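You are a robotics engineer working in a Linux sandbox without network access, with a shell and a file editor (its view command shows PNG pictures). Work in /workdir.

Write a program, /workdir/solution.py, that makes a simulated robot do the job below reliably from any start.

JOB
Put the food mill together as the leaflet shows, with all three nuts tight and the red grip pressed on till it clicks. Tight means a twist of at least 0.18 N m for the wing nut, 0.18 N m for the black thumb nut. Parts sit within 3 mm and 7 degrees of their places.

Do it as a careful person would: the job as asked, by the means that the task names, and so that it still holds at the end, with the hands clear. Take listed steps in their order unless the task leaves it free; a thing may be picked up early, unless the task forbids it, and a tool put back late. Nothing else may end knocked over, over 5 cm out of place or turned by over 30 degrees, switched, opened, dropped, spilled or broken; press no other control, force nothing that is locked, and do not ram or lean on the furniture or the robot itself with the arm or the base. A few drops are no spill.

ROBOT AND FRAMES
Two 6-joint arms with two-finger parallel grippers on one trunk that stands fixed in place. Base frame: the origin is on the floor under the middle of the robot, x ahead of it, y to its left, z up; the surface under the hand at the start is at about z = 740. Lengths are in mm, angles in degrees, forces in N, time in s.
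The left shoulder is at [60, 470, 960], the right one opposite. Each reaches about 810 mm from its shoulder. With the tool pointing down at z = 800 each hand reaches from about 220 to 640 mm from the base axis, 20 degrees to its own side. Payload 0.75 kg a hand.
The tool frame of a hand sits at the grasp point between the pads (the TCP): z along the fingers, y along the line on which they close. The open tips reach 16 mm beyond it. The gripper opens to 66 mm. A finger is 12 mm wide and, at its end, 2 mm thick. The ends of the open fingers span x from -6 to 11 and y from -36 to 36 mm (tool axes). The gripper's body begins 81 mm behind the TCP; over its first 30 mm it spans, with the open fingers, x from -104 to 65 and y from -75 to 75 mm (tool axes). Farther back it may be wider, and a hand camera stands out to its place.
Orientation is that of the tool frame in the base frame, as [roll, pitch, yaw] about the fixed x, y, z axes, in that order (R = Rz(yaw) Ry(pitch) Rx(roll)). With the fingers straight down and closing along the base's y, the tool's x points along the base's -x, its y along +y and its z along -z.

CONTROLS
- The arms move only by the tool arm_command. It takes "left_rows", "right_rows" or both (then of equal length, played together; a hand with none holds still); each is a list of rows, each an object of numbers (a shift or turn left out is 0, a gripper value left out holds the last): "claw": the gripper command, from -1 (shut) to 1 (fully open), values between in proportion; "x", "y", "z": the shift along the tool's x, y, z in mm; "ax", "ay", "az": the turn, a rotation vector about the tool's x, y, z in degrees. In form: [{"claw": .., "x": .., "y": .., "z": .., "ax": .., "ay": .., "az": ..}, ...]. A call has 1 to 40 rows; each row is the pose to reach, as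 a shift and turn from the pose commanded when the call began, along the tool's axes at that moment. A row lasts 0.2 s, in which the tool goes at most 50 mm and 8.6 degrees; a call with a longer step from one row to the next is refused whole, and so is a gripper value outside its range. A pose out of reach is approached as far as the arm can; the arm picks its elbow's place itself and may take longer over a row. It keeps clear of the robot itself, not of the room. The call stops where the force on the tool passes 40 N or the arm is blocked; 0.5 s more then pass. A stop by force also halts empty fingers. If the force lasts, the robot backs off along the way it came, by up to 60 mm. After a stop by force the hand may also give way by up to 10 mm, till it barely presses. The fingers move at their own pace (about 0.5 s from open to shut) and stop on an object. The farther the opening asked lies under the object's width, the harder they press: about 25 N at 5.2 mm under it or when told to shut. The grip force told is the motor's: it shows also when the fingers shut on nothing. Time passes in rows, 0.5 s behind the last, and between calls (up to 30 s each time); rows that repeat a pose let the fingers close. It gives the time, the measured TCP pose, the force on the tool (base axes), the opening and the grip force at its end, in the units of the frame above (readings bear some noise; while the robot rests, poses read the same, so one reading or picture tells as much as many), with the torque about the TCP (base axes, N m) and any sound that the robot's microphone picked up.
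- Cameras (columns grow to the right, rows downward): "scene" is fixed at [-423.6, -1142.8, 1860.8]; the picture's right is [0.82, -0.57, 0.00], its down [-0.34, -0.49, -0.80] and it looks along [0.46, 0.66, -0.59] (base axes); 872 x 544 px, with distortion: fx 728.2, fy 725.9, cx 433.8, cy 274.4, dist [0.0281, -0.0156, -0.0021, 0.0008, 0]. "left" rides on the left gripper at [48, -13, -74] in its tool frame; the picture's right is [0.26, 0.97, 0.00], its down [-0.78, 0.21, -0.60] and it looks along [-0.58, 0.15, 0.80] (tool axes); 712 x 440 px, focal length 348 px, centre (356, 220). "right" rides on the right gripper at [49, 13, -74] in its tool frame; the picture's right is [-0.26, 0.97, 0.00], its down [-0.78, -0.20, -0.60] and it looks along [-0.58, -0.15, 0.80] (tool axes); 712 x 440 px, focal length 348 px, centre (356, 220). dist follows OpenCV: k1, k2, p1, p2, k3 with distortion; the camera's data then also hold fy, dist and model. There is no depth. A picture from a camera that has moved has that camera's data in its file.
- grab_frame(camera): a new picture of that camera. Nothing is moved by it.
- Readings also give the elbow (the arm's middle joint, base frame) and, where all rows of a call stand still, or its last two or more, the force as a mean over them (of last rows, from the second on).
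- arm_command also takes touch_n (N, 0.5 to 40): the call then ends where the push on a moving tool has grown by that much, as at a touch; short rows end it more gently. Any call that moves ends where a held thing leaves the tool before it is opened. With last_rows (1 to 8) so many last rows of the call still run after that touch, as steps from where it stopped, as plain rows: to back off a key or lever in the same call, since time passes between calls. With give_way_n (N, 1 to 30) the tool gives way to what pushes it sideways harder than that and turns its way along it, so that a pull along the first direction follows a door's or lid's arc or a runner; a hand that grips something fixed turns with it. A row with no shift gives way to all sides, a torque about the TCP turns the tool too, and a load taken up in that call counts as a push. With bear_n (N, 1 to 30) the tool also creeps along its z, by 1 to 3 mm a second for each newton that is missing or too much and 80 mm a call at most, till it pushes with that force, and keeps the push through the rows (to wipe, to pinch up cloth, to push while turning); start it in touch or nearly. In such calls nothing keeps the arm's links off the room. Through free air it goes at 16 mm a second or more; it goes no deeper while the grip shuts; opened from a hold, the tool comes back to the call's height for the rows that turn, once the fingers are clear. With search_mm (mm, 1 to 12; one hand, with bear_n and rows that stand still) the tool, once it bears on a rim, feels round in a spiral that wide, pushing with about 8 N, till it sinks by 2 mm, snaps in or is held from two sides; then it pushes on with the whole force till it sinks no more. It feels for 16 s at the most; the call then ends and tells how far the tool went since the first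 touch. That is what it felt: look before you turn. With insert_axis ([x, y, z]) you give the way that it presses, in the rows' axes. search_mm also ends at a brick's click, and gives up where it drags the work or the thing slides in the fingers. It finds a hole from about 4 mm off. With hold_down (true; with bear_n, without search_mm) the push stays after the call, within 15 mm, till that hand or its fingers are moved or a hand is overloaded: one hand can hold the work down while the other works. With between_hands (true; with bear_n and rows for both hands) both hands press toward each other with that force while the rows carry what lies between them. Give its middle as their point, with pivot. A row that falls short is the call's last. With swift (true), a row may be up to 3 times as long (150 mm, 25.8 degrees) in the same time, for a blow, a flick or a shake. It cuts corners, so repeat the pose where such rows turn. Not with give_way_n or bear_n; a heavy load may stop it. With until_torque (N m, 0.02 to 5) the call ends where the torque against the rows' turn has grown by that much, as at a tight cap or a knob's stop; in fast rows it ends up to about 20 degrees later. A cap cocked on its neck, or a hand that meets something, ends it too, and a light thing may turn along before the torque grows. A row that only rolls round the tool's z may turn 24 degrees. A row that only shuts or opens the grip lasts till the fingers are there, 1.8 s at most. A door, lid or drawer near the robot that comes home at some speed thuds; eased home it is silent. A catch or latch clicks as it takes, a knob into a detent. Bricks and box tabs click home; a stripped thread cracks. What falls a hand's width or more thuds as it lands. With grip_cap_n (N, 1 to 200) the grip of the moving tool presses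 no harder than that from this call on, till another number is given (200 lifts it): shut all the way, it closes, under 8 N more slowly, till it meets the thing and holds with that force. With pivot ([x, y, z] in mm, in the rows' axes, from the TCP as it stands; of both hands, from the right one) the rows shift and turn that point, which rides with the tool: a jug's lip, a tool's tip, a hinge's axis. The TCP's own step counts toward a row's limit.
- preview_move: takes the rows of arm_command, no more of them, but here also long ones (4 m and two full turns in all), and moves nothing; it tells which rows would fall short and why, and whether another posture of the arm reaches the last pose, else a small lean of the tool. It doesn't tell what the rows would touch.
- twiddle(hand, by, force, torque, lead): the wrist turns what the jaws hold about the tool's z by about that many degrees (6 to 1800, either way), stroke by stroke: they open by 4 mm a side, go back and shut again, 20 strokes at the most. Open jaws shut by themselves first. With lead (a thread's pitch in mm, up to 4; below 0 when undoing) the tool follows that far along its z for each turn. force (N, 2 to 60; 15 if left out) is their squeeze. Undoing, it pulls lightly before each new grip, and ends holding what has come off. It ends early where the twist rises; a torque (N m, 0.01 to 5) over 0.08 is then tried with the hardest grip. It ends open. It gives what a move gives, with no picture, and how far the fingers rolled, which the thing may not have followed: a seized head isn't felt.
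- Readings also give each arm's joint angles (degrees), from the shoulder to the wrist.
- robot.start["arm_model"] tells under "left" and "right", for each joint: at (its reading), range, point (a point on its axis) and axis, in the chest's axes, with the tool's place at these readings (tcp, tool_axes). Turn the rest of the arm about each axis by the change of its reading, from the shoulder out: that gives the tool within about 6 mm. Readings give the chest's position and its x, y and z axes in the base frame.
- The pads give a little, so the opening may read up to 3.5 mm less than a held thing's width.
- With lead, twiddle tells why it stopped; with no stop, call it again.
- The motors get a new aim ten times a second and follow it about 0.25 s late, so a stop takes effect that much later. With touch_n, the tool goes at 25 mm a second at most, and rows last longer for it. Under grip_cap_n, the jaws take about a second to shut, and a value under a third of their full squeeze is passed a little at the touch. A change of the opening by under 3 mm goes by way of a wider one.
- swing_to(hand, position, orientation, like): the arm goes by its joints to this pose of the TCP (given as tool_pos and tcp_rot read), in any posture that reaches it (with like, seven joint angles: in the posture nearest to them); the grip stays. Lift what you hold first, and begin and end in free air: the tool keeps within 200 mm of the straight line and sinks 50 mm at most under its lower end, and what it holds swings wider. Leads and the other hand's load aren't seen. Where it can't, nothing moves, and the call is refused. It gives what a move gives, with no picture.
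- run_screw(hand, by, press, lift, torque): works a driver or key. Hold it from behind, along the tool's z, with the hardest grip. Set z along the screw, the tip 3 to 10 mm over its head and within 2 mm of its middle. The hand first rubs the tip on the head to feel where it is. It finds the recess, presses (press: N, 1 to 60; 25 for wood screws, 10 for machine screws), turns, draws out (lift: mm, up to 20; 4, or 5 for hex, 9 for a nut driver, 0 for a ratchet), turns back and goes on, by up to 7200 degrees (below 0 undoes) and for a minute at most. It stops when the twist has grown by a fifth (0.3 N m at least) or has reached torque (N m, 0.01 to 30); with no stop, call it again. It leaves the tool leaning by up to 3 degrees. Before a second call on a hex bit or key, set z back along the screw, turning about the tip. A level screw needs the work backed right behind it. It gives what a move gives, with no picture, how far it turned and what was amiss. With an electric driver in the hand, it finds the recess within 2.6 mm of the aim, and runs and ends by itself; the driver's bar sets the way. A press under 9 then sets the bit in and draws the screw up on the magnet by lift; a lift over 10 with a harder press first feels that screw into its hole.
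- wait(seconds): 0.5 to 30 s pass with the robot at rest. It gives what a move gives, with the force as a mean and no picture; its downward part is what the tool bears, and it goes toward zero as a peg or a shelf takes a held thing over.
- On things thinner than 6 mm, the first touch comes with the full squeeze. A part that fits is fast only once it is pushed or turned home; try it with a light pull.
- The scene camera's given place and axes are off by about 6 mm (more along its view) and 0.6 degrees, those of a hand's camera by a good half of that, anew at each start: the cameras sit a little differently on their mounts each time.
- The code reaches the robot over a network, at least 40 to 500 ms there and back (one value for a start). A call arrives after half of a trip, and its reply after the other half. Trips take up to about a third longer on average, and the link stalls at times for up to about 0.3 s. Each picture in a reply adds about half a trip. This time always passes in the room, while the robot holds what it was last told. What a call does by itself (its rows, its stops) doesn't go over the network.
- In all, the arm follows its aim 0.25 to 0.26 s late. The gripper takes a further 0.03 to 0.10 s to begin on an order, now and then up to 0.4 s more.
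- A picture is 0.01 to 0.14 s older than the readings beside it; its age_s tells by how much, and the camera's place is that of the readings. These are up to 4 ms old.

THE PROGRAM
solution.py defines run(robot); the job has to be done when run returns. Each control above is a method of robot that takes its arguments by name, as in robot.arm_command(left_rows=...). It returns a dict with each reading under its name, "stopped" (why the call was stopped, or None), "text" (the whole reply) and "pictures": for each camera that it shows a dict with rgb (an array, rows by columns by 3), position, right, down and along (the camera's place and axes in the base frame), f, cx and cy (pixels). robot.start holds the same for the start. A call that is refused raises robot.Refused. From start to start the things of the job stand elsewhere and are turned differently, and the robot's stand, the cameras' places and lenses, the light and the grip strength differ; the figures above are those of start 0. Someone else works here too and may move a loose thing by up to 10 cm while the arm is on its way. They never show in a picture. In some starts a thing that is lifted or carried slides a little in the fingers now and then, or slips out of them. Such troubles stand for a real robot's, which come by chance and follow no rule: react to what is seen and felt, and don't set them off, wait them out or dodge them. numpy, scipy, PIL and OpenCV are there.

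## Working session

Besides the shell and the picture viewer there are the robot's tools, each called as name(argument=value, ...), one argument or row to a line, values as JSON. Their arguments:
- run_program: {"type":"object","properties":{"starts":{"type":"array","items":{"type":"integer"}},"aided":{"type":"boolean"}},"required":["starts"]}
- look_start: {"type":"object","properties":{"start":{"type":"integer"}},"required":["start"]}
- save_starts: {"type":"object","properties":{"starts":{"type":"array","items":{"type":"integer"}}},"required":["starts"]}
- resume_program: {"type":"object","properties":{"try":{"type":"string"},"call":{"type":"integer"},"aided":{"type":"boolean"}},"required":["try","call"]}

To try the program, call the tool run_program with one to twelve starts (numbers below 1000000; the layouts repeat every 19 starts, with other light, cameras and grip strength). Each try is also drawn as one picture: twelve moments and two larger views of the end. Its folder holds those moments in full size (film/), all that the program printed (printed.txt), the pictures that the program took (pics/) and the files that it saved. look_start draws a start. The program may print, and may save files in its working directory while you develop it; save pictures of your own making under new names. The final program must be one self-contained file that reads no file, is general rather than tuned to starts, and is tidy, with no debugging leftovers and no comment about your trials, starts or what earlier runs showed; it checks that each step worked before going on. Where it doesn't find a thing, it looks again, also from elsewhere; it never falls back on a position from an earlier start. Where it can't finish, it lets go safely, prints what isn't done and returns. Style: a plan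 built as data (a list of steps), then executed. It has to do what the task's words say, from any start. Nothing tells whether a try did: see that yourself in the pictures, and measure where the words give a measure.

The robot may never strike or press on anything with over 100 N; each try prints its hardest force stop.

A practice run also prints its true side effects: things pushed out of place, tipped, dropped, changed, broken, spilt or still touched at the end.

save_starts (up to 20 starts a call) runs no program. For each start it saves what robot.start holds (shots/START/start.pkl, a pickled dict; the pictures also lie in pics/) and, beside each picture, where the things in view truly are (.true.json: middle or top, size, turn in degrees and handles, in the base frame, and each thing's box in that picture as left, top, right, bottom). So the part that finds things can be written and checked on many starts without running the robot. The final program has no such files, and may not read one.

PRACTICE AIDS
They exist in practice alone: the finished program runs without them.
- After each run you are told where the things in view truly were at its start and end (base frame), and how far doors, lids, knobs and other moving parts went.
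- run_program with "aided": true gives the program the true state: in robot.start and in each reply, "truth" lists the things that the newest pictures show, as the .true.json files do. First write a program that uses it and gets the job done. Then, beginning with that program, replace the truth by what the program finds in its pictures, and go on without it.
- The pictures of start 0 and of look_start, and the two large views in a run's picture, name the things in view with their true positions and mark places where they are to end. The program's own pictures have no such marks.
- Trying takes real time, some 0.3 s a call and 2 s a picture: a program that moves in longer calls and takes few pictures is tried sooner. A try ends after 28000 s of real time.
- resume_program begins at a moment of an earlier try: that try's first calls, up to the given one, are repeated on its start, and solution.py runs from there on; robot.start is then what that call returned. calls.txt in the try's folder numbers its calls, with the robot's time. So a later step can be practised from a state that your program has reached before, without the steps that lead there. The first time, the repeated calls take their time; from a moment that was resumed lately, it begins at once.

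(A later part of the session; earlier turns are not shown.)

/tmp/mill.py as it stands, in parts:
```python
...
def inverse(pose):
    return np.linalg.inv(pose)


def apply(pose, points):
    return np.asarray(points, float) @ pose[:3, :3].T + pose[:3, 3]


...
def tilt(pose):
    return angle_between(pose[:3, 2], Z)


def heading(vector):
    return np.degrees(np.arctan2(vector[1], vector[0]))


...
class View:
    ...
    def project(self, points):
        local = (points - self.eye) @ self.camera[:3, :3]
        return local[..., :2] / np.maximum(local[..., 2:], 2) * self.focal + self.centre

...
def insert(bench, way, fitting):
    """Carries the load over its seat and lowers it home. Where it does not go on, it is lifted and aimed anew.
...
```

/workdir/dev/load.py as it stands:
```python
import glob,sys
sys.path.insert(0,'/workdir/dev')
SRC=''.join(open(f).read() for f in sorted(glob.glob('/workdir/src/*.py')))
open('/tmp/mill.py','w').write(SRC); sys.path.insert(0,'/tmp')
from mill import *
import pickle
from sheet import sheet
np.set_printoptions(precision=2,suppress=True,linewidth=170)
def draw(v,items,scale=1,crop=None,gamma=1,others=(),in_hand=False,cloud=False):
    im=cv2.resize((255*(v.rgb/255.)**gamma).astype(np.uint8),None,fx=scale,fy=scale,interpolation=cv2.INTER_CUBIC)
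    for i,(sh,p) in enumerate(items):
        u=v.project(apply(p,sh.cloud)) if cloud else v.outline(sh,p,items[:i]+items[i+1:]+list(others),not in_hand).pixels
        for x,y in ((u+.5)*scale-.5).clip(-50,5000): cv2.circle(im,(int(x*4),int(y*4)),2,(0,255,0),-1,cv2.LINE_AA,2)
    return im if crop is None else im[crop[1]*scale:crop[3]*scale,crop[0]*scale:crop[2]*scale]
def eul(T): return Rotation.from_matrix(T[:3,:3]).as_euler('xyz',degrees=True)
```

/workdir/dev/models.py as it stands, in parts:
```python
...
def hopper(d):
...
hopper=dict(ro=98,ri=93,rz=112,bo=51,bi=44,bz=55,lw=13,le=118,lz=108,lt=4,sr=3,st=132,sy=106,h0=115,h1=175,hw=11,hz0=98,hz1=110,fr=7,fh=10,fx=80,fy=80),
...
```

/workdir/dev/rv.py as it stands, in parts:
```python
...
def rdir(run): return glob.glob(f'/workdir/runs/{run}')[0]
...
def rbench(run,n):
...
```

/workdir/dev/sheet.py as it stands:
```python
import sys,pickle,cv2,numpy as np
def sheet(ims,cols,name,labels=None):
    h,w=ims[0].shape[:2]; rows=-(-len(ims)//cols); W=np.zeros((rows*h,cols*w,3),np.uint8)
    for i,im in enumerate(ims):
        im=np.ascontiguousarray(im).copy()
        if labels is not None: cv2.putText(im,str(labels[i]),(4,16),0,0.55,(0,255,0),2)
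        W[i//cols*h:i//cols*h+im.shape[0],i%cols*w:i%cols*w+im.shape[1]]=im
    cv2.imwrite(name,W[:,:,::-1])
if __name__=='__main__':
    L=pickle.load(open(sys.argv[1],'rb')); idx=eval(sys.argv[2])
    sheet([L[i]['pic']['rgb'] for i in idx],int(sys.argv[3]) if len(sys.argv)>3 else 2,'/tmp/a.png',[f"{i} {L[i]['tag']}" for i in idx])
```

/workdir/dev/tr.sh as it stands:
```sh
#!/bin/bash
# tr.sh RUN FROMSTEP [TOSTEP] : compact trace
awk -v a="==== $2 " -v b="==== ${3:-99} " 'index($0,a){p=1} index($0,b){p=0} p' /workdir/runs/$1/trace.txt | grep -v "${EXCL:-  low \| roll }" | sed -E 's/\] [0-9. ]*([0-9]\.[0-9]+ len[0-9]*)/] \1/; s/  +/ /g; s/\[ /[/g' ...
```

```bash
cd /workdir && export OMP_NUM_THREADS=1 OPENBLAS_NUM_THREADS=1 && EXCL=XXX W=150 dev/tr.sh 035_start117 8 9 | awk '/^\[37[2-9]|^\[38[0-4]/'; EXCL=XXX W=150 dev/tr.sh 035_start123 8 9 | awk 'NR>32' | grep -v " force " | head -60
```

```text
[372 685s] settle [-0.2 -0.4 0.9]
[375 690s] roll 116 True z 141.3 o 12.6 T 0.08 F [5.3 -3.8 0.4]
[377 699s] roll 179 True z 141.5 o 12.6 T 0.04 F [-1.5 1.3 0.5]
[379 708s] roll 180 True z 141.5 o 12.6 T 0.00 F [2.5 -1.3 -0.3]
[381 715s] roll 180 True z 141.4 o 12.5 T -0.02 F [-0.4 2.2 -0.2]
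[383 723s] roll 180 True z 141.2 o 11.7 T 0.01 F [2.5 0.9 0.9]
[384 727s] TROUBLE Trouble('the fingers did not shut on the second wing nut as they should') <screw_down:2166 <tighten:2221 <screw_on:2237 <carry_out:
[342 641s] low [-2.1 2.7 3.9 0.7 -0.1 0.1] z 128.5 F [8. 14.5 -2.3]
[343 642s] low [-6.2 6. 3.9 0.8 -0.1 0.7] z 128.6 F [8.6 18.5 -4.2]
[343 642s] lower -> True 1.5 F [8.6 18.5 -4.2]
[344 642s] grip o12.5 [0.2 -0.1 -0.2 0.2 0.3 0.1] best 0.52 first 0.33 len388
[349 648s] grip o12.5 [0.1 0. -0.2 -0.1 -0.2 -0.2] best 0.55 first 0.32 len388
[349 648s] track True [-7.6 2.3 -0. 0.1 0. -0.9] z1.6 best 0.68 first 0.18 len1584
[355 654s] settle [-0. -0. -0.7]
[356 657s] low [-0.1 2.5 6.4 0.9 -0.2 0.1] z 134.8 F [-1.1 -1.5 6.8]
[357 659s] low [0.5 0.1 1. 0.1 -0.1 -0.1] z 131.7 F [10. 18.5 -2.1]
[358 661s] low [0.7 1.2 4. 0.4 -0.1 -0.1] z 128.8 F [-10.8 -18.3 1.8]
[359 663s] low [1. 2.5 4.2 0.7 -0.3 -0.1] z 129.0 F [13.9 23.1 -2. ]
[360 665s] low [-2.9 2. 3.6 0.4 -0.2 0.2] z 128.4 F [-1.5 -1.5 7. ]
[361 667s] low [-0.7 1. 3.9 0.3 -0. 0.1] z 128.7 F [-11.4 -17.9 3.4]
[362 669s] low [-1.4 3.6 3.9 0.8 -0.3 -0. ] z 128.7 F [12.6 23.9 -1.8]
[363 671s] low [-3.7 2.4 3.9 0.7 0.2 0.3] z 128.8 F [-10.4 -16.2 3.7]
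[364 673s] low [0.1 2.9 4.1 0.8 -0.2 -0.4] z 128.9 F [11. 19. -2.4]
[365 674s] low [-4.4 4.8 4. 0.6 -0.2 0.1] z 128.9 F [11.5 23.7 -2. ]
[366 676s] low [-3.4 2.2 3.6 0.6 0.2 0.2] z 128.5 F [-11.2 -19.7 3.3]
[367 678s] low [-3.2 4.5 3.8 0.5 -0.1 0.1] z 128.7 F [12.2 24.8 -2.7]
[368 680s] low [-7.7 4.9 3.6 0.4 0.3 0.3] z 128.4 F [-11.7 -18.4 3.4]
[369 682s] low [-3.1 4.3 3.5 0.9 -0.2 0.1] z 128.3 F [3.7 9. 8.5]
[370 683s] low [-3.6 2.4 3.6 0.1 0.2 0.1] z 128.5 F [-10.1 -19.1 2.9]
[371 686s] low [-5.3 5. 4.2 0.7 -0.1 0.5] z 128.7 F [10.8 22.3 -2.7]
[372 688s] low [-7.4 5.2 4.1 0.6 -0. 0.6] z 128.6 F [-7.7 -11.7 1.4]
[373 689s] low [-5.7 3.5 4.1 0.5 0.1 0.1] z 128.5 F [-4.1 -5.4 5. ]
[374 692s] low [-6.7 6.1 4.1 0.8 0. 0.6] z 128.6 F [11.6 23.8 -2.5]
[375 694s] low [-8.5 4.8 3.9 0.6 0.2 0.4] z 128.4 F [-10.2 -14.1 3.3]
[376 696s] low [-4.6 5.3 4.1 0.6 -0.2 0.2] z 128.6 F [12.3 24.2 -2.1]
[377 698s] low [-9.1 6.5 4. 0.6 -0.1 0.6] z 128.5 F [11.8 24.2 -1.8]
[378 700s] low [-7. 5. 4. 0.5 0.2 0.4] z 128.5 F [-8.9 -14.4 1.5]
[379 703s] low [-7.5 7.2 4.1 0.8 -0.1 0.8] z 128.6 F [10.9 23.9 -1.9]
[380 705s] low [-11.6 7.2 3.9 0.6 0.1 0.9] z 128.3 F [-10.8 -14. 3.8]
[381 707s] low [-7. 4.9 3.9 0.4 0. 0.4] z 128.4 F [-7.7 -11.2 2.9]
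[382 710s] low [-10.5 8.4 4. 0.8 -0.2 1. ] z 128.5 F [4. 12.1 -5. ]
[382 710s] lower -> True 1.2 F [4. 12.1 -5. ]
[383 710s] grip o12.5 [-0.1 0.1 0.2 -0.2 0.3 0.1] best 0.58 first 0.40 len398
[384 712s] TROUBLE Trouble('the second wing nut did not go on to its seat') <insert:1972 <put_on:2133 <screw_on:2236 <carry_out:2274
[388 720s] grip o12.5 [0.1 0. 0. 0. -1.7 -0.3] best 0.68 first 0.37 len393
[389 722s] let go second wing nut [502.3 -99. 751.4] t1
[399 741s] mill True [-15.6 4.5 -0.6 0.1 0. -2.9] 0.75 len3793
[399 741s] on mill paddle [-0.2 0.4 -0. 0. 0. -1.6] best 0.66 len715
[405 755s] locate second wing nut [503.2 -99.1 750.4] t1 [0.3 -0.8 -1.4 -0.5 1.2 0.9] 0.66 len836 | true-off [-0.7 -5.1 1.8] tilt 0 z [749.0, 766.0]
[405 755s] take second wing nut right cost 4.5 hold 4.5 tilt 49->49 open 30/30 to [379.8 169. 867. ] t0
[415 768s] settle [0.7 0.6 1.4]
[418 772s] grip o12.9 [-1.4 -0.2 0. -0.5 0. -0.1] best 0.67 first 0.53 len394
[422 779s] grip o12.9 [0.1 0.1 0.1 0.1 0.2 0. ] best 0.64 first 0.50 len383
[422 779s] track True [3. 0.1 0.5 -0.2 0.1 0.6] z1.5 best 0.69 first 0.69 len1020
[425 782s] grip o12.9 [0. 0. 0. -0. -0.1 0.2] best 0.62 first 0.43 len396
[425 782s] track True [-1. -0.5 0.5 0.2 0.1 -0.1] z2.0 best 0.71 first 0.71 len2018
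[427 785s] settle [-0.4 0.6 1. ]
[428 788s] low [-0.6 -0.1 -0.7 -0.1 0. 0.5] z 128.4 F [-2.2 -7.4 1.6]
[429 789s] low [-0.2 0.4 2.8 -0.1 -0.2 0.3] z 128.3 F [-6.4 -18.1 3.6]
[429 789s] lower -> True 0.3 F [-6.4 -18.1 3.6]
[430 789s] grip o12.9 [0. 0. -0.1 -0. 0.2 -0.3] best 0.65 first 0.49 len397
[430 789s] let go second wing nut [380.5 169. 868.4] t0
[442 811s] mill True [-1.7 1. -1.4 0.1 -0.1 -0.4] 0.76 len3418
[442 811s] on mill paddle [0.3 0.4 0. -0. 0. -0.2] best 0.63 len434
[442 811s] inspect second wing nut [-0.5 -0.2 0.3 0.4 -0.3 45.9] 0.62 len640 | true-off [2.2 -2.8 1.5] tilt 0 z [866.0, 883.0]
[444 815s] track True [0.5 0.6 -0.2 -0.2 -0.1 -0. ] z0.4 best 0.75 first 0.75 len1375
[444 815s] on mill second wing nut [-0.1 0.1 -0. 0. -0. -0.3] best 0.64 len482
```

```bash
cd /workdir && export OMP_NUM_THREADS=1 OPENBLAS_NUM_THREADS=1 && EXCL=XXX W=140 dev/tr.sh 035_start115 9 10 | grep -v " force " | awk '/ low /{n++; if(n>3 && n%8) next} !/ low /{n=0} {print}' | head -90; cat dev/lows.py
```

```text
[407 863s] ==== 9 set the crank on the square (cpu 95)
[413 880s] locate crank [350.2 -165.7 749.9] t0 [10.3 9.5 0.6 -1.2 0.3 -0. ] 0.69 len1707 | true-off [0. 1.3 1.1] tilt 0 z [748.0, 773.0]
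[413 880s] take crank right cost 2.3 hold 7 tilt 14->14 open 36/36 to [399.3 34.6 865.5] t0
[417 888s] settle [-0. -0.2 0.6]
[420 892s] grip o19.2 [-2.2 -0.6 2.7 3.2 -9.5 1.7] best 0.78 first 0.55 len807
[423 899s] grip o19.2 [0.1 -0.2 -0.7 0. -0.1 0.5] best 0.83 first 0.81 len839
[423 899s] track True [0.5 -1.8 -0.6 -0.2 -0.3 0.3] z0.7 best 0.72 first 0.72 len1975
[423 899s] on mill paddle [-0.7 0.6 -0. 0. 0. -0. ] best 0.27 len152
[426 902s] grip o19.2 [-0. -0. 0.1 0. 0. 0. ] best 0.84 first 0.79 len838
[426 902s] track True [-0.4 0.6 0. -0.4 -0.3 -0.1] z0.7 best 0.78 first 0.74 len1906
[426 902s] on mill paddle [0.5 0.5 0. -0. 0. 0.3] best 0.36 len192
[429 906s] settle [0.7 -0.1 -0.5]
[430 908s] low [-1.2 2.3 1.7 0.6 0.1 -0.1] z 146.6 F [-2.4 -2.4 3.7]
[431 910s] low [0.1 2.6 4.8 0.7 -0.2 0.1] z 146.7 F [-6.6 -6.9 4.3]
[432 912s] low [1.7 0.2 3.6 0.4 -0.2 -0.3] z 146.3 F [11. 14. 0.4]
[437 919s] low [2.8 1.4 3.7 0.7 0. -0.5] z 146.4 F [1.8 1.4 5.5]
[445 932s] low [1.3 0.1 3.5 0.3 -0.2 -0. ] z 146.2 F [11.9 13.2 -0.5]
[453 943s] low [2.5 1. 4.3 0.6 -0.5 -0.2] z 147.0 F [10.9 13.2 0.8]
[461 955s] low [1.2 0.4 3.1 0.1 0. 0. ] z 145.8 F [9.7 12.1 -1.5]
[469 967s] low [0.9 0.2 5.7 0.4 -0.3 -0.2] z 135.5 F [-3.9 -6.1 8.7]
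[477 980s] low [3.7 -3.3 4. -0.1 -0. -0.2] z 135.4 F [7.5 6.4 1.6]
[485 992s] low [2. -1.3 3.9 0.1 -0.2 -0.1] z 135.3 F [8.9 7.9 1.9]
[493 1003s] low [2.5 -0.1 3.5 0.3 0. -0.5] z 134.9 F [8.2 8.6 -1. ]
[501 1014s] low [1.2 -0.3 4. -0.1 0.4 -0.1] z 135.5 F [1. 0. 12.6]
[505 1019s] lower -> False 10.5 F [11.1 12.7 -0.1]
[510 1024s] grip o19.2 [0.1 0. -0.2 0.3 0.1 -0.4] best 0.86 first 0.81 len839
[510 1024s] track True [0.1 1.4 0.3 -0.2 -0.1 -0.2] z1.0 best 0.79 first 0.79 len1944
[510 1024s] on mill paddle [0.3 -0.2 0. -0. 0. 0.1] best 0.37 len201
[512 1027s] settle [0.5 0. -1.2]
[513 1029s] low [1.6 1.8 1.8 0.5 -0.1 -0.1] z 147.0 F [3.7 4. 6.3]
[514 1030s] low [1.8 2.8 5. 0.7 -0.2 -0.1] z 147.1 F [3.5 5.1 7.6]
[515 1032s] low [0.9 2.2 3.9 0.6 -0.3 -0.1] z 147.0 F [10.9 13.5 0.5]
[520 1040s] low [3.5 0.8 3.5 0.6 -0.2 -0.4] z 146.7 F [1. -0.2 5.8]
[528 1053s] low [1.1 0.9 3.6 0.4 -0.4 0.1] z 146.7 F [10.7 13.3 0.2]
[536 1065s] low [2.3 0.6 4.2 0.3 0. -0.2] z 147.4 F [10.6 14.4 1.6]
[544 1075s] low [1.1 0.5 3.3 0.1 -0.2 0.1] z 146.4 F [9.3 12.7 1.3]
[550 1084s] lower -> False 21.3 F [10. 13.3 0.4]
[551 1086s] TROUBLE Trouble('the crank did not go on to its seat') <insert:1972 <put_on:2133 <carry_out:2274
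[557 1102s] grip o19.2 [-0.4 0.4 1. -0. 0.1 -0.5] best 0.75 first 0.72 len820
[558 1104s] let go crank [470.8 -183.3 746.6] t0
[570 1127s] mill True [-1.2 2.2 -0.1 0.5 0.4 -0.2] 0.73 len4636
[570 1127s] on mill paddle [0.1 -1.7 0. -0. -0. 1.9] best 0.48 len1170
[576 1142s] locate crank [473.4 -184.2 750.2] t0 [2.4 -1.1 3.6 0.2 0.1 1.1] 0.76 len1719 | true-off [-3.2 1.9 1.2] tilt 0 z [749.0, 773.0]
[576 1142s] take crank right cost 1.7 hold 7 tilt 21->21 open 36/36 to [399.3 35.1 865.1] t0
[585 1155s] settle [0.7 1.2 1.3]
[588 1158s] grip o19.3 [-2. -0.1 0.5 0. -0.1 -0.3] best 0.60 first 0.42 len542
[591 1166s] grip o19.3 [-1. -0.1 2.2 -0.7 -0.1 -0.6] best 0.59 first 0.42 len560
[591 1166s] track True [-0.3 -1.2 0.7 0.1 -0.2 -0.4] z1.6 best 0.66 first 0.63 len1601
[591 1166s] on mill paddle [0.4 -0.1 0. -0. -0. 0.5] best 0.34 len534
[594 1169s] grip o19.3 [0. -0.1 -0.1 0. -0.4 -0.6] best 0.67 first 0.63 len557
[594 1169s] track True [0.3 -0.2 -0. 0.1 -0.1 0.1] z1.6 best 0.64 first 0.64 len1628
[594 1169s] on mill paddle [-0.2 -0.7 -0. 0. 0. -0.1] best 0.46 len534
[595 1172s] settle [0. -0.4 -0.1]
[596 1174s] low [1.5 0.8 1.9 -0. -0.2 0.1] z 147.7 F [3.3 1.7 6.1]
[597 1176s] low [1. 1.5 4.9 0.6 -0.3 0.1] z 147.7 F [11.1 14.2 1.4]
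[598 1178s] low [0.8 1.2 3.8 0.6 -0.2 -0.2] z 147.5 F [12.6 15.5 0.2]
[603 1185s] low [3. 1.9 4. 0.7 0. -0.5] z 147.6 F [6.2 7. 8.4]
[611 1198s] low [1. 1.1 4. 0.1 -0.3 0. ] z 147.7 F [11.2 14.9 1. ]
[619 1209s] low [-0.3 1.3 3.9 0.2 -0. 0.2] z 147.6 F [12. 15. 0.5]
[627 1219s] low [0.4 1.4 3.8 0.3 -0.3 -0. ] z 147.5 F [10.8 13.6 0.1]
[633 1227s] lower -> False 21.7 F [11.4 14. 1.3]
[638 1232s] grip o19.2 [-0. -0. 0. 0.1 0. 0.5] best 0.62 first 0.61 len554
[638 1232s] track True [0. -0.1 -0.3 0.1 0. -0. ] z1.2 best 0.65 first 0.63 len1638
[638 1232s] on mill paddle [-0.4 -0.3 -0. -0. -0. 0.6] best 0.47 len535
[639 1234s] settle [-0.7 -0.1 -0.3]
[640 1235s] low [0. 0.9 2.1 0.4 0. -0.1] z 147.6 F [3.8 3.7 7. ]
[641 1236s] low [1.3 1.1 5.1 0.4 -0.3 -0.2] z 147.6 F [3.2 4.4 8.4]
[642 1238s] low [1. 2.1 3.9 0.5 -0.2 -0.2] z 147.5 F [10. 14.2 0.3]
[647 1247s] low [2.9 1. 3.9 0.6 -0.3 -0.5] z 147.4 F [7.1 8.3 8.7]
[655 1259s] low [0.2 1. 4. 0.4 -0.4 0.1] z 147.6 F [11.6 14.2 1.4]
[663 1271s] low [-0.1 0.3 4.1 0.3 -0.2 -0. ] z 147.7 F [11.7 15.2 1.1]
[671 1282s] low [0.1 1.4 3.9 0.4 -0.4 -0. ] z 147.5 F [10.6 14.4 1. ]
[677 1290s] lower -> False 22.1 F [11.4 15. 1.1]
[678 1292s] TROUBLE Trouble('the crank did not go on to its seat') <insert:1972 <put_on:2133 <carry_out:2274
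[682 1299s] grip o19.2 [0.2 0.1 -0.5 0.1 0.2 0.3] best 0.76 first 0.75 len544
[683 1301s] let go crank [520.6 -116.6 739.9] t0
[693 1320s] mill True [-0.6 1.1 0.1 -0.1 0.5 0.6] 0.67 len4571
[693 1320s] on mill paddle [-0.5 0.7 0. 0. -0. 0.6] best 0.58 len1202
[699 1338s] locate crank [517.3 -117.6 741.1] t1 [-3.4 -1. 1.2 0.2 0.2 -0.3] 0.73 len1688 | true-off [-3.6 -2.4 1.1] tilt 0 z [740.0, 764.0]
[699 1338s] take crank right cost 2.8 hold 7 tilt 21->21 open 36/36 to [399.1 34.8 865.6] t0
[705 1349s] settle [1. 0.3 -0.9]
[708 1353s] grip o19.1 [-1.3 -0.2 1.8 0. -0.3 -0.1] best 0.77 first 0.68 len519
[711 1358s] grip o19.1 [-0.3 -0. 0.6 -0.4 -0.2 0. ] best 0.76 first 0.76 len511
[711 1358s] track True [0.3 -0.7 -0.3 -0. -0.1 -0.3] z1.1 best 0.79 first 0.79 len2229
[711 1358s] on mill paddle [-0. -0.2 -0. 0. 0. -1.6] best 0.54 len407
[714 1362s] grip o19.1 [0.1 0. -0.2 0.1 0.2 -0. ] best 0.67 first 0.67 len513
[714 1362s] track True [0.4 -0.2 -0.1 -0.2 0.1 -0.1] z1.0 best 0.75 first 0.75 len2648
[714 1362s] on mill paddle [0.2 -0.2 0. -0. 0. 1.1] best 0.58 len502
[715 1365s] settle [-0. -0.1 -0.7]
[716 1366s] low [-0.4 1.2 3.2 0.5 -0.2 0. ] z 148.4 F [9.1 19. 1. ]
import re,glob,sys
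for f in sorted(glob.glob(f'/workdir/runs/{sys.argv[1]}/trace.txt')):
    step=None; lows=[]; out=[]
    for l in open(f):
        m=re.search(r'==== (\d+)',l)
        if m: step=int(m.group(1))
        if '   low' in l: lows.append(float(re.search(r' z ([\d.-]+)',l).group(1)))
        m=re.search(r'lower -> (?:True |(?=[F\d-]))(False|[\d.-]+)',l)
        if m: out.append((step,m.group(1),len(lows))); lows=[]
        if 'caught' in l: out.append((step,'X',len(lows))); lows=[]
    print(f.split('/')[3].replace('start',''), ' '.join(f'{s}:{v}({n})' for s,v,n in out))
```

```bash
cd /workdir && export OMP_NUM_THREADS=1 OPENBLAS_NUM_THREADS=1 && python dev/crop.py 035_start115:426,510,594,714:hand 130; EXCL=XXX W=140 dev/tr.sh 035_start115 9 10 | grep -v " force " | tail -22; python dev/lows.py '035*'
```

```text
[714 1362s] on mill paddle [0.2 -0.2 0. -0. 0. 1.1] best 0.58 len502
[715 1365s] settle [-0. -0.1 -0.7]
[716 1366s] low [-0.4 1.2 3.2 0.5 -0.2 0. ] z 148.4 F [9.1 19. 1. ]
[717 1367s] low [0.8 1.3 3.8 0.7 -0.3 -0.1] z 148.2 F [10.3 19.5 1.3]
[718 1368s] low [0.1 2.7 3.7 0.6 -0.3 -0. ] z 148.1 F [4.5 9.1 -0.2]
[719 1370s] low [-0. 0.8 3.9 0.1 -0.4 0.3] z 148.3 F [-7.8 -15.5 1.2]
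[720 1372s] low [1.3 1.6 3.9 0.5 -0.3 0. ] z 148.3 F [9.7 17.5 0.9]
[721 1373s] low [-0.9 2.5 4. 0.4 -0.2 0.1] z 148.4 F [9.9 19.8 1.9]
[722 1374s] low [1.4 0.1 0.1 0.1 -0.2 -0.1] z 144.5 F [8.2 15.2 -1.3]
[723 1376s] low [1.2 0.3 1.7 0.4 -0.1 0.1] z 137.2 F [-4.3 -9.3 4.9]
[724 1378s] low [1.5 0.1 4.6 0.1 -0.5 -0.1] z 137.1 F [-3. -6.4 6.6]
[725 1379s] low [1.9 1.6 4.1 0.2 -0.5 -0.1] z 137.3 F [-5.6 -13.5 2.1]
[726 1381s] low [0.8 2.3 4.1 0.6 -0.4 -0. ] z 137.2 F [9.4 18.7 0.3]
[727 1383s] low [1.3 -0.7 -0.8 -0.1 -0. 0. ] z 132.3 F [-8.5 -15.9 -2.5]
[728 1384s] low [1.1 -0.8 0.3 0.2 -0.1 -0.1] z 123.6 F [-7.8 -14.6 3.4]
[729 1385s] low [1.4 -0.5 0.9 0.1 -0.1 -0. ] z 123.6 F [-6.7 -12.7 0.4]
[729 1385s] lower -> True -1.6 F [-6.7 -12.7 0.4]
[730 1385s] grip o19.1 [0. 0.1 -0.1 0.3 -0.1 0.2] best 0.64 first 0.64 len413
[730 1385s] let go crank [402.3 34.1 863.7] t0
[740 1404s] mill True [-0.3 1.2 -0.4 -0.2 -0.3 0.1] 0.69 len4538
[740 1404s] on mill paddle [-0.5 0.1 -0. 0. -0. -3.4] best 0.54 len777
[740 1404s] inspect crank [-0.1 0.2 0. -2.9 1.2 91.6] 0.49 len1298 | true-off [-2.7 1.2 0.2] tilt 3 z [860.0, 889.0]
035_115 2:-0.8(2) 3:-1.6(3) 4:-2.6(10) 5:-0.5(10) 7:-1.6(2) 8:-0.8(2) 9:False(76) 9:False(38) 9:False(38) 9:False(38) 9:-1.6(14) 10:-0.7(2) 11:2.3(2)
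035_116 2:0.1(2) 3:-1.1(4) 4:-1.1(10) 5:-0.6(8) 7:0.2(2) 8:-0.6(6) 9:-0.8(5) 10:-0.7(2) 11:2.2(2)
035_117 2:-0.5(2) 3:-1.0(3) 4:-1.1(10) 5:-0.2(8) 7:0.7(2) 8:0.4(2) 9:-0.7(4) 10:-0.4(2) 11:2.3(2)
035_119 2:-0.3(2) 3:-1.5(3) 4:-1.8(11) 5:-0.9(5) 7:0.9(3) 8:0.5(3) 9:-1.4(4) 10:-0.9(2) 11:3.0(2)
035_121 2:-0.5(2) 3:-0.7(3) 4:0.8(10) 5:0.0(11) 7:0.4(3) 8:0.8(4)
035_123 2:-0.5(2) 3:-1.6(3) 4:-0.3(13) 5:0.2(5) 7:1.0(7) 8:1.5(18) 8:1.2(27) 8:0.3(2) 9:-0.1(20) 10:-0.7(2) 11:4.0(3)
035_124 2:-1.2(2) 3:-1.4(3) 4:-1.3(10) 5:-1.3(11) 7:0.1(2) 8:1.9(14) 8:2.7(15) 9:0.0(7) 10:-1.3(2) 11:1.5(2)
035_125 2:-0.6(2) 3:-1.5(3) 4:-0.8(10) 5:-1.2(5) 7:-0.6(2) 8:0.1(2) 9:-0.6(14) 10:-0.2(2) 11:2.9(2)
035_126 2:-0.7(2) 3:-1.6(3) 4:-1.1(11) 5:-1.6(10) 7:-0.7(2) 8:-1.4(4) 9:-1.1(4) 10:0.9(8) 11:2.4(2)
035_127 2:-0.1(2) 3:-1.3(3) 4:0.3(10) 5:0.8(7) 7:-1.0(2) 8:-2.2(3) 9:-1.7(4) 10:-2.1(2) 11:3.6(11)
035_131 2:-0.4(2) 3:-1.5(3) 4:-1.3(10) 5:0.8(5) 7:0.6(2) 8:0.7(2) 9:-1.7(4) 10:-0.7(2) 11:3.0(2)
035_132 2:-0.5(2) 3:-1.2(3) 4:-0.9(10) 5:-1.5(6) 7:0.8(2) 8:-0.6(2) 9:0.6(7) 10:-1.5(2) 11:3.4(2)
```

View /tmp/a.png

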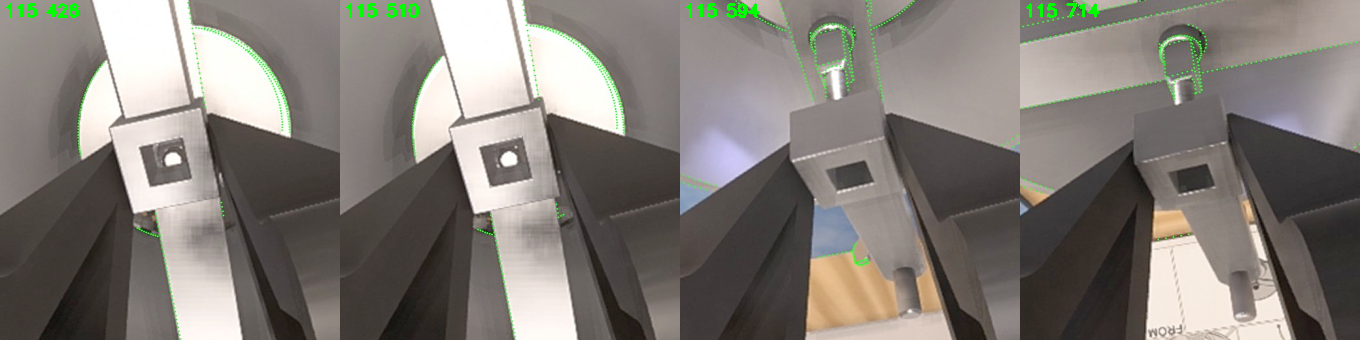

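```bash
cd /workdir && export OMP_NUM_THREADS=1 OPENBLAS_NUM_THREADS=1 && sed -n 95,139p src/b_shapes.py; cat > /tmp/t3.py <<'E'
import sys; sys.path.insert(0,'/workdir/dev')
from rv import *
ims=[]
for n in (568,570,594,638,714):
    b,v,held,d=rbench('035_start115',n+0)
    nxt=min(int(f[:4]) for f in os.listdir(rdir('035_start115')+'/ov') if int(f[:4])>n)
    im=cv2.imread(rdir('035_start115')+f'/ov/{n:04d}.jpg')
    c=(v.project(apply(b.things['paddle'].pose,np.array([[0,0,82.]])))[0]*2).astype(int)
    ims.append(cv2.resize(im[max(c[1]-70,0):c[1]+70,c[0]-55:c[0]+55],(330,420),interpolation=cv2.INTER_CUBIC))
    p=b.things['paddle'].pose; print(n,(inverse(b.hopper.pose)@p)[:3,3],tilt(p),heading(p[:3,0]),[ (t['centre'],t.get('yaw'),t['tilt']) for t in d['truth'] if 'paddle' in t['name']])
cv2.imwrite('/tmp/a.png',np.hstack(ims))
E
python /tmp/t3.py
```

```text
        return shown[~self.hides(self.points[shown], eye, -0.25)]

    def gap(self, points, most):
        """How near the points come to the shape; `most` if they stay farther off."""
        points = points[(abs(points - self.middle) < self.half + max(most, 0)).all(1)]
        if not len(points):
            return most
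        passing = cdist(self.middles, points) < self.radii[:, None] + max(most, 0)
        for number in np.flatnonzero(passing.any(1)):
            planes = self.solids[number].planes
            most = min(most, (planes[:, :3] @ points[passing[number]].T + planes[:, 3:]).max(0).min())
        return most


LEDGE_Z, RIM_Z, STUD_Y, STUD_TOP = 44.0, 112.0, 106.0, 132.0
BOARD_TOP, CRANK_ARM = 9.0, 68.0
PEG_PLACE = shift(30.4, 75.4, BOARD_TOP)


def hopper_shape(with_rings=True):
    """Its origin is on the table under its axis; x runs along the handle."""
    solids, masses = [block(117, 173.5, -10.3, 10.3, 99, 110)], [block(95, 117, -7, 7, 102, 107)]
    for s in (-1, 1):
        solids += [block(-12.6, 12.6, s * 97.5, s * 118, 108.8, RIM_Z),
                   lathe((2.8, RIM_Z), (2.8, STUD_TOP - 0.8), (2.1, STUD_TOP), count=16, at=(0, s * STUD_Y))]
    for way in np.array([(1, 1), (1, -1), (-1, 1), (-1, -1)]):
        solids.append(lathe((6.7, 0), (6.7, 8.7), count=16, at=85 * way))
        masses += [rod((*way * 85, 9), (*way * 80, 58), 3), rod((*way * 80, 58), (*way * 58, 86), 3)]
    wall = ((94, RIM_Z - 0.5), (97.5, RIM_Z - 0.5), (52.3, 48), (55, 42))
    masses += [np.array([(r * np.cos(a), r * np.sin(a), z) for a in np.radians([k, k + 15]) for r, z in wall])
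               for k in range(0, 360, 15)]
    lines = [ring(98, RIM_Z, 128), ring(93.3, RIM_Z, 128), ring(51.3, LEDGE_Z, 64), ring(44.8, LEDGE_Z, 64)]
    return Shape(solids, [closed(line) for line in lines if with_rings], masses, spacing=2.5)


def paddle_shape():
    rim = np.c_[arc(0, 0, 46.2, 0, 302, 49), np.linspace(1, 20.5, 49)]
    inner = rim * (0.27, 0.27, 1)
    blade = [np.vstack([np.maximum(piece[k:k + 5] - drop * Z, (-50, -50, 0)) for piece in (rim, inner) for drop in (0.7, 2.2)])
             for k in range(0, 48, 4)]
    return Shape([lathe((12, 0), (12, 22.3)), lathe((5.8, 22.3), (5.8, 77)), block(-3.9, 3.9, -3.9, 3.9, 77, 90),
                  lathe((2.8, 90), (2.8, 101.2), (2, 102), count=16)], [np.vstack([inner[0], rim, inner[-1]])], blade)


def wing_nut_shape():Traceback (most recent call last):
  File "/tmp/t3.py", line 5, in <module>
    b,v,held,d=rbench('035_start115',n+0)
               ~~~~~~^^^^^^^^^^^^^^^^^^^^
  File "/workdir/dev/rv.py", line 18, in rbench
    v,d=rview(run,n)
        ~~~~~^^^^^^^
  File "/workdir/dev/rv.py", line 14, in rview
    d=pickle.load(open(f'{rdir(run)}/ov/{n:04d}.pkl','rb'))
                  ~~~~^^^^^^^^^^^^^^^^^^^^^^^^^^^^^^^^^^^^
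FileNotFoundError: [Errno 2] No such file or directory: '/workdir/runs/035_start115/ov/0568.pkl'
```

View /tmp/a.png

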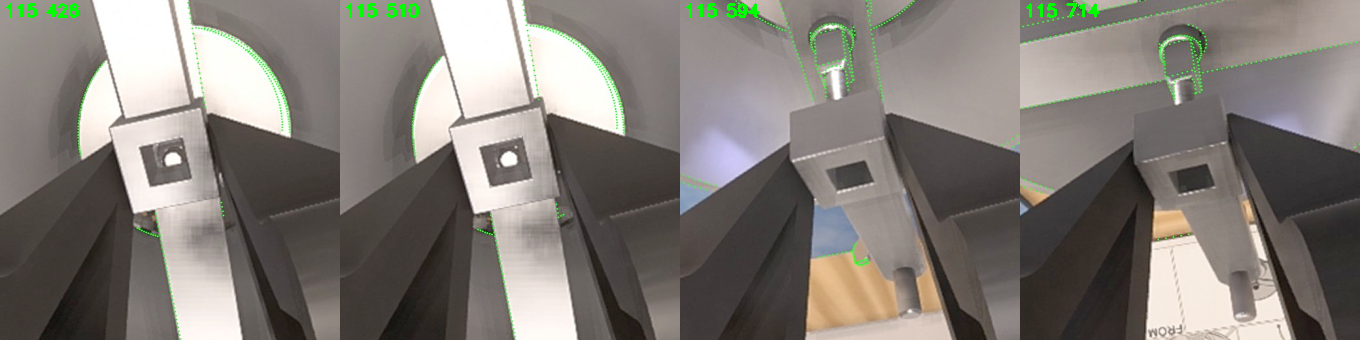

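```bash
cd /workdir && export OMP_NUM_THREADS=1 OPENBLAS_NUM_THREADS=1 && cat > /tmp/t3.py <<'E'
import sys; sys.path.insert(0,'/workdir/dev')
from rv import *
ims=[]
for n in (570,591,594,638,714):
    b,v,held,d=rbench('035_start115',n+0)
    im=cv2.imread(rdir('035_start115')+f'/ov/{n:04d}.jpg')
    c=(v.project(apply(b.things['paddle'].pose,np.array([[0,0,86.]])))[0]*2).astype(int)
    ims.append(cv2.resize(im[max(c[1]-70,0):c[1]+70,c[0]-45:c[0]+45],(315,490),interpolation=cv2.INTER_CUBIC))
    p=b.things['paddle'].pose; print(n,(inverse(b.hopper.pose)@p)[:3,3],tilt(p),heading(p[:3,0]),[ (t['centre'],t.get('yaw'),t['tilt']) for t in d['truth'] if 'paddle' in t['name']])
cv2.imwrite('/tmp/a.png',np.hstack(ims))
E
python /tmp/t3.py
```

```text
570 [ 0.13  2.39 47.2 ] 0.7667844324221653 -90.27286844742412 [([401.0, 33.0, 838.0], -89.0, 0)]
591 [ 0.29  0.7  47.2 ] 0.25333217205647657 -88.58937819804474 [([401.0, 33.0, 838.0], -89.0, 0)]
594 [ 0.7   0.59 47.2 ] 0.42756029365296316 -88.4379319547896 [([401.0, 33.0, 838.0], -89.0, 0)]
638 [ 0.54 -0.08 47.2 ] 0.534512666767105 -88.45497033471676 [([401.0, 33.0, 838.0], -89.0, 0)]
714 [-0.4   0.09 47.2 ] 0.17731979535723158 -88.68345142828552 [([401.0, 34.0, 838.0], -89.0, 0)]
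```

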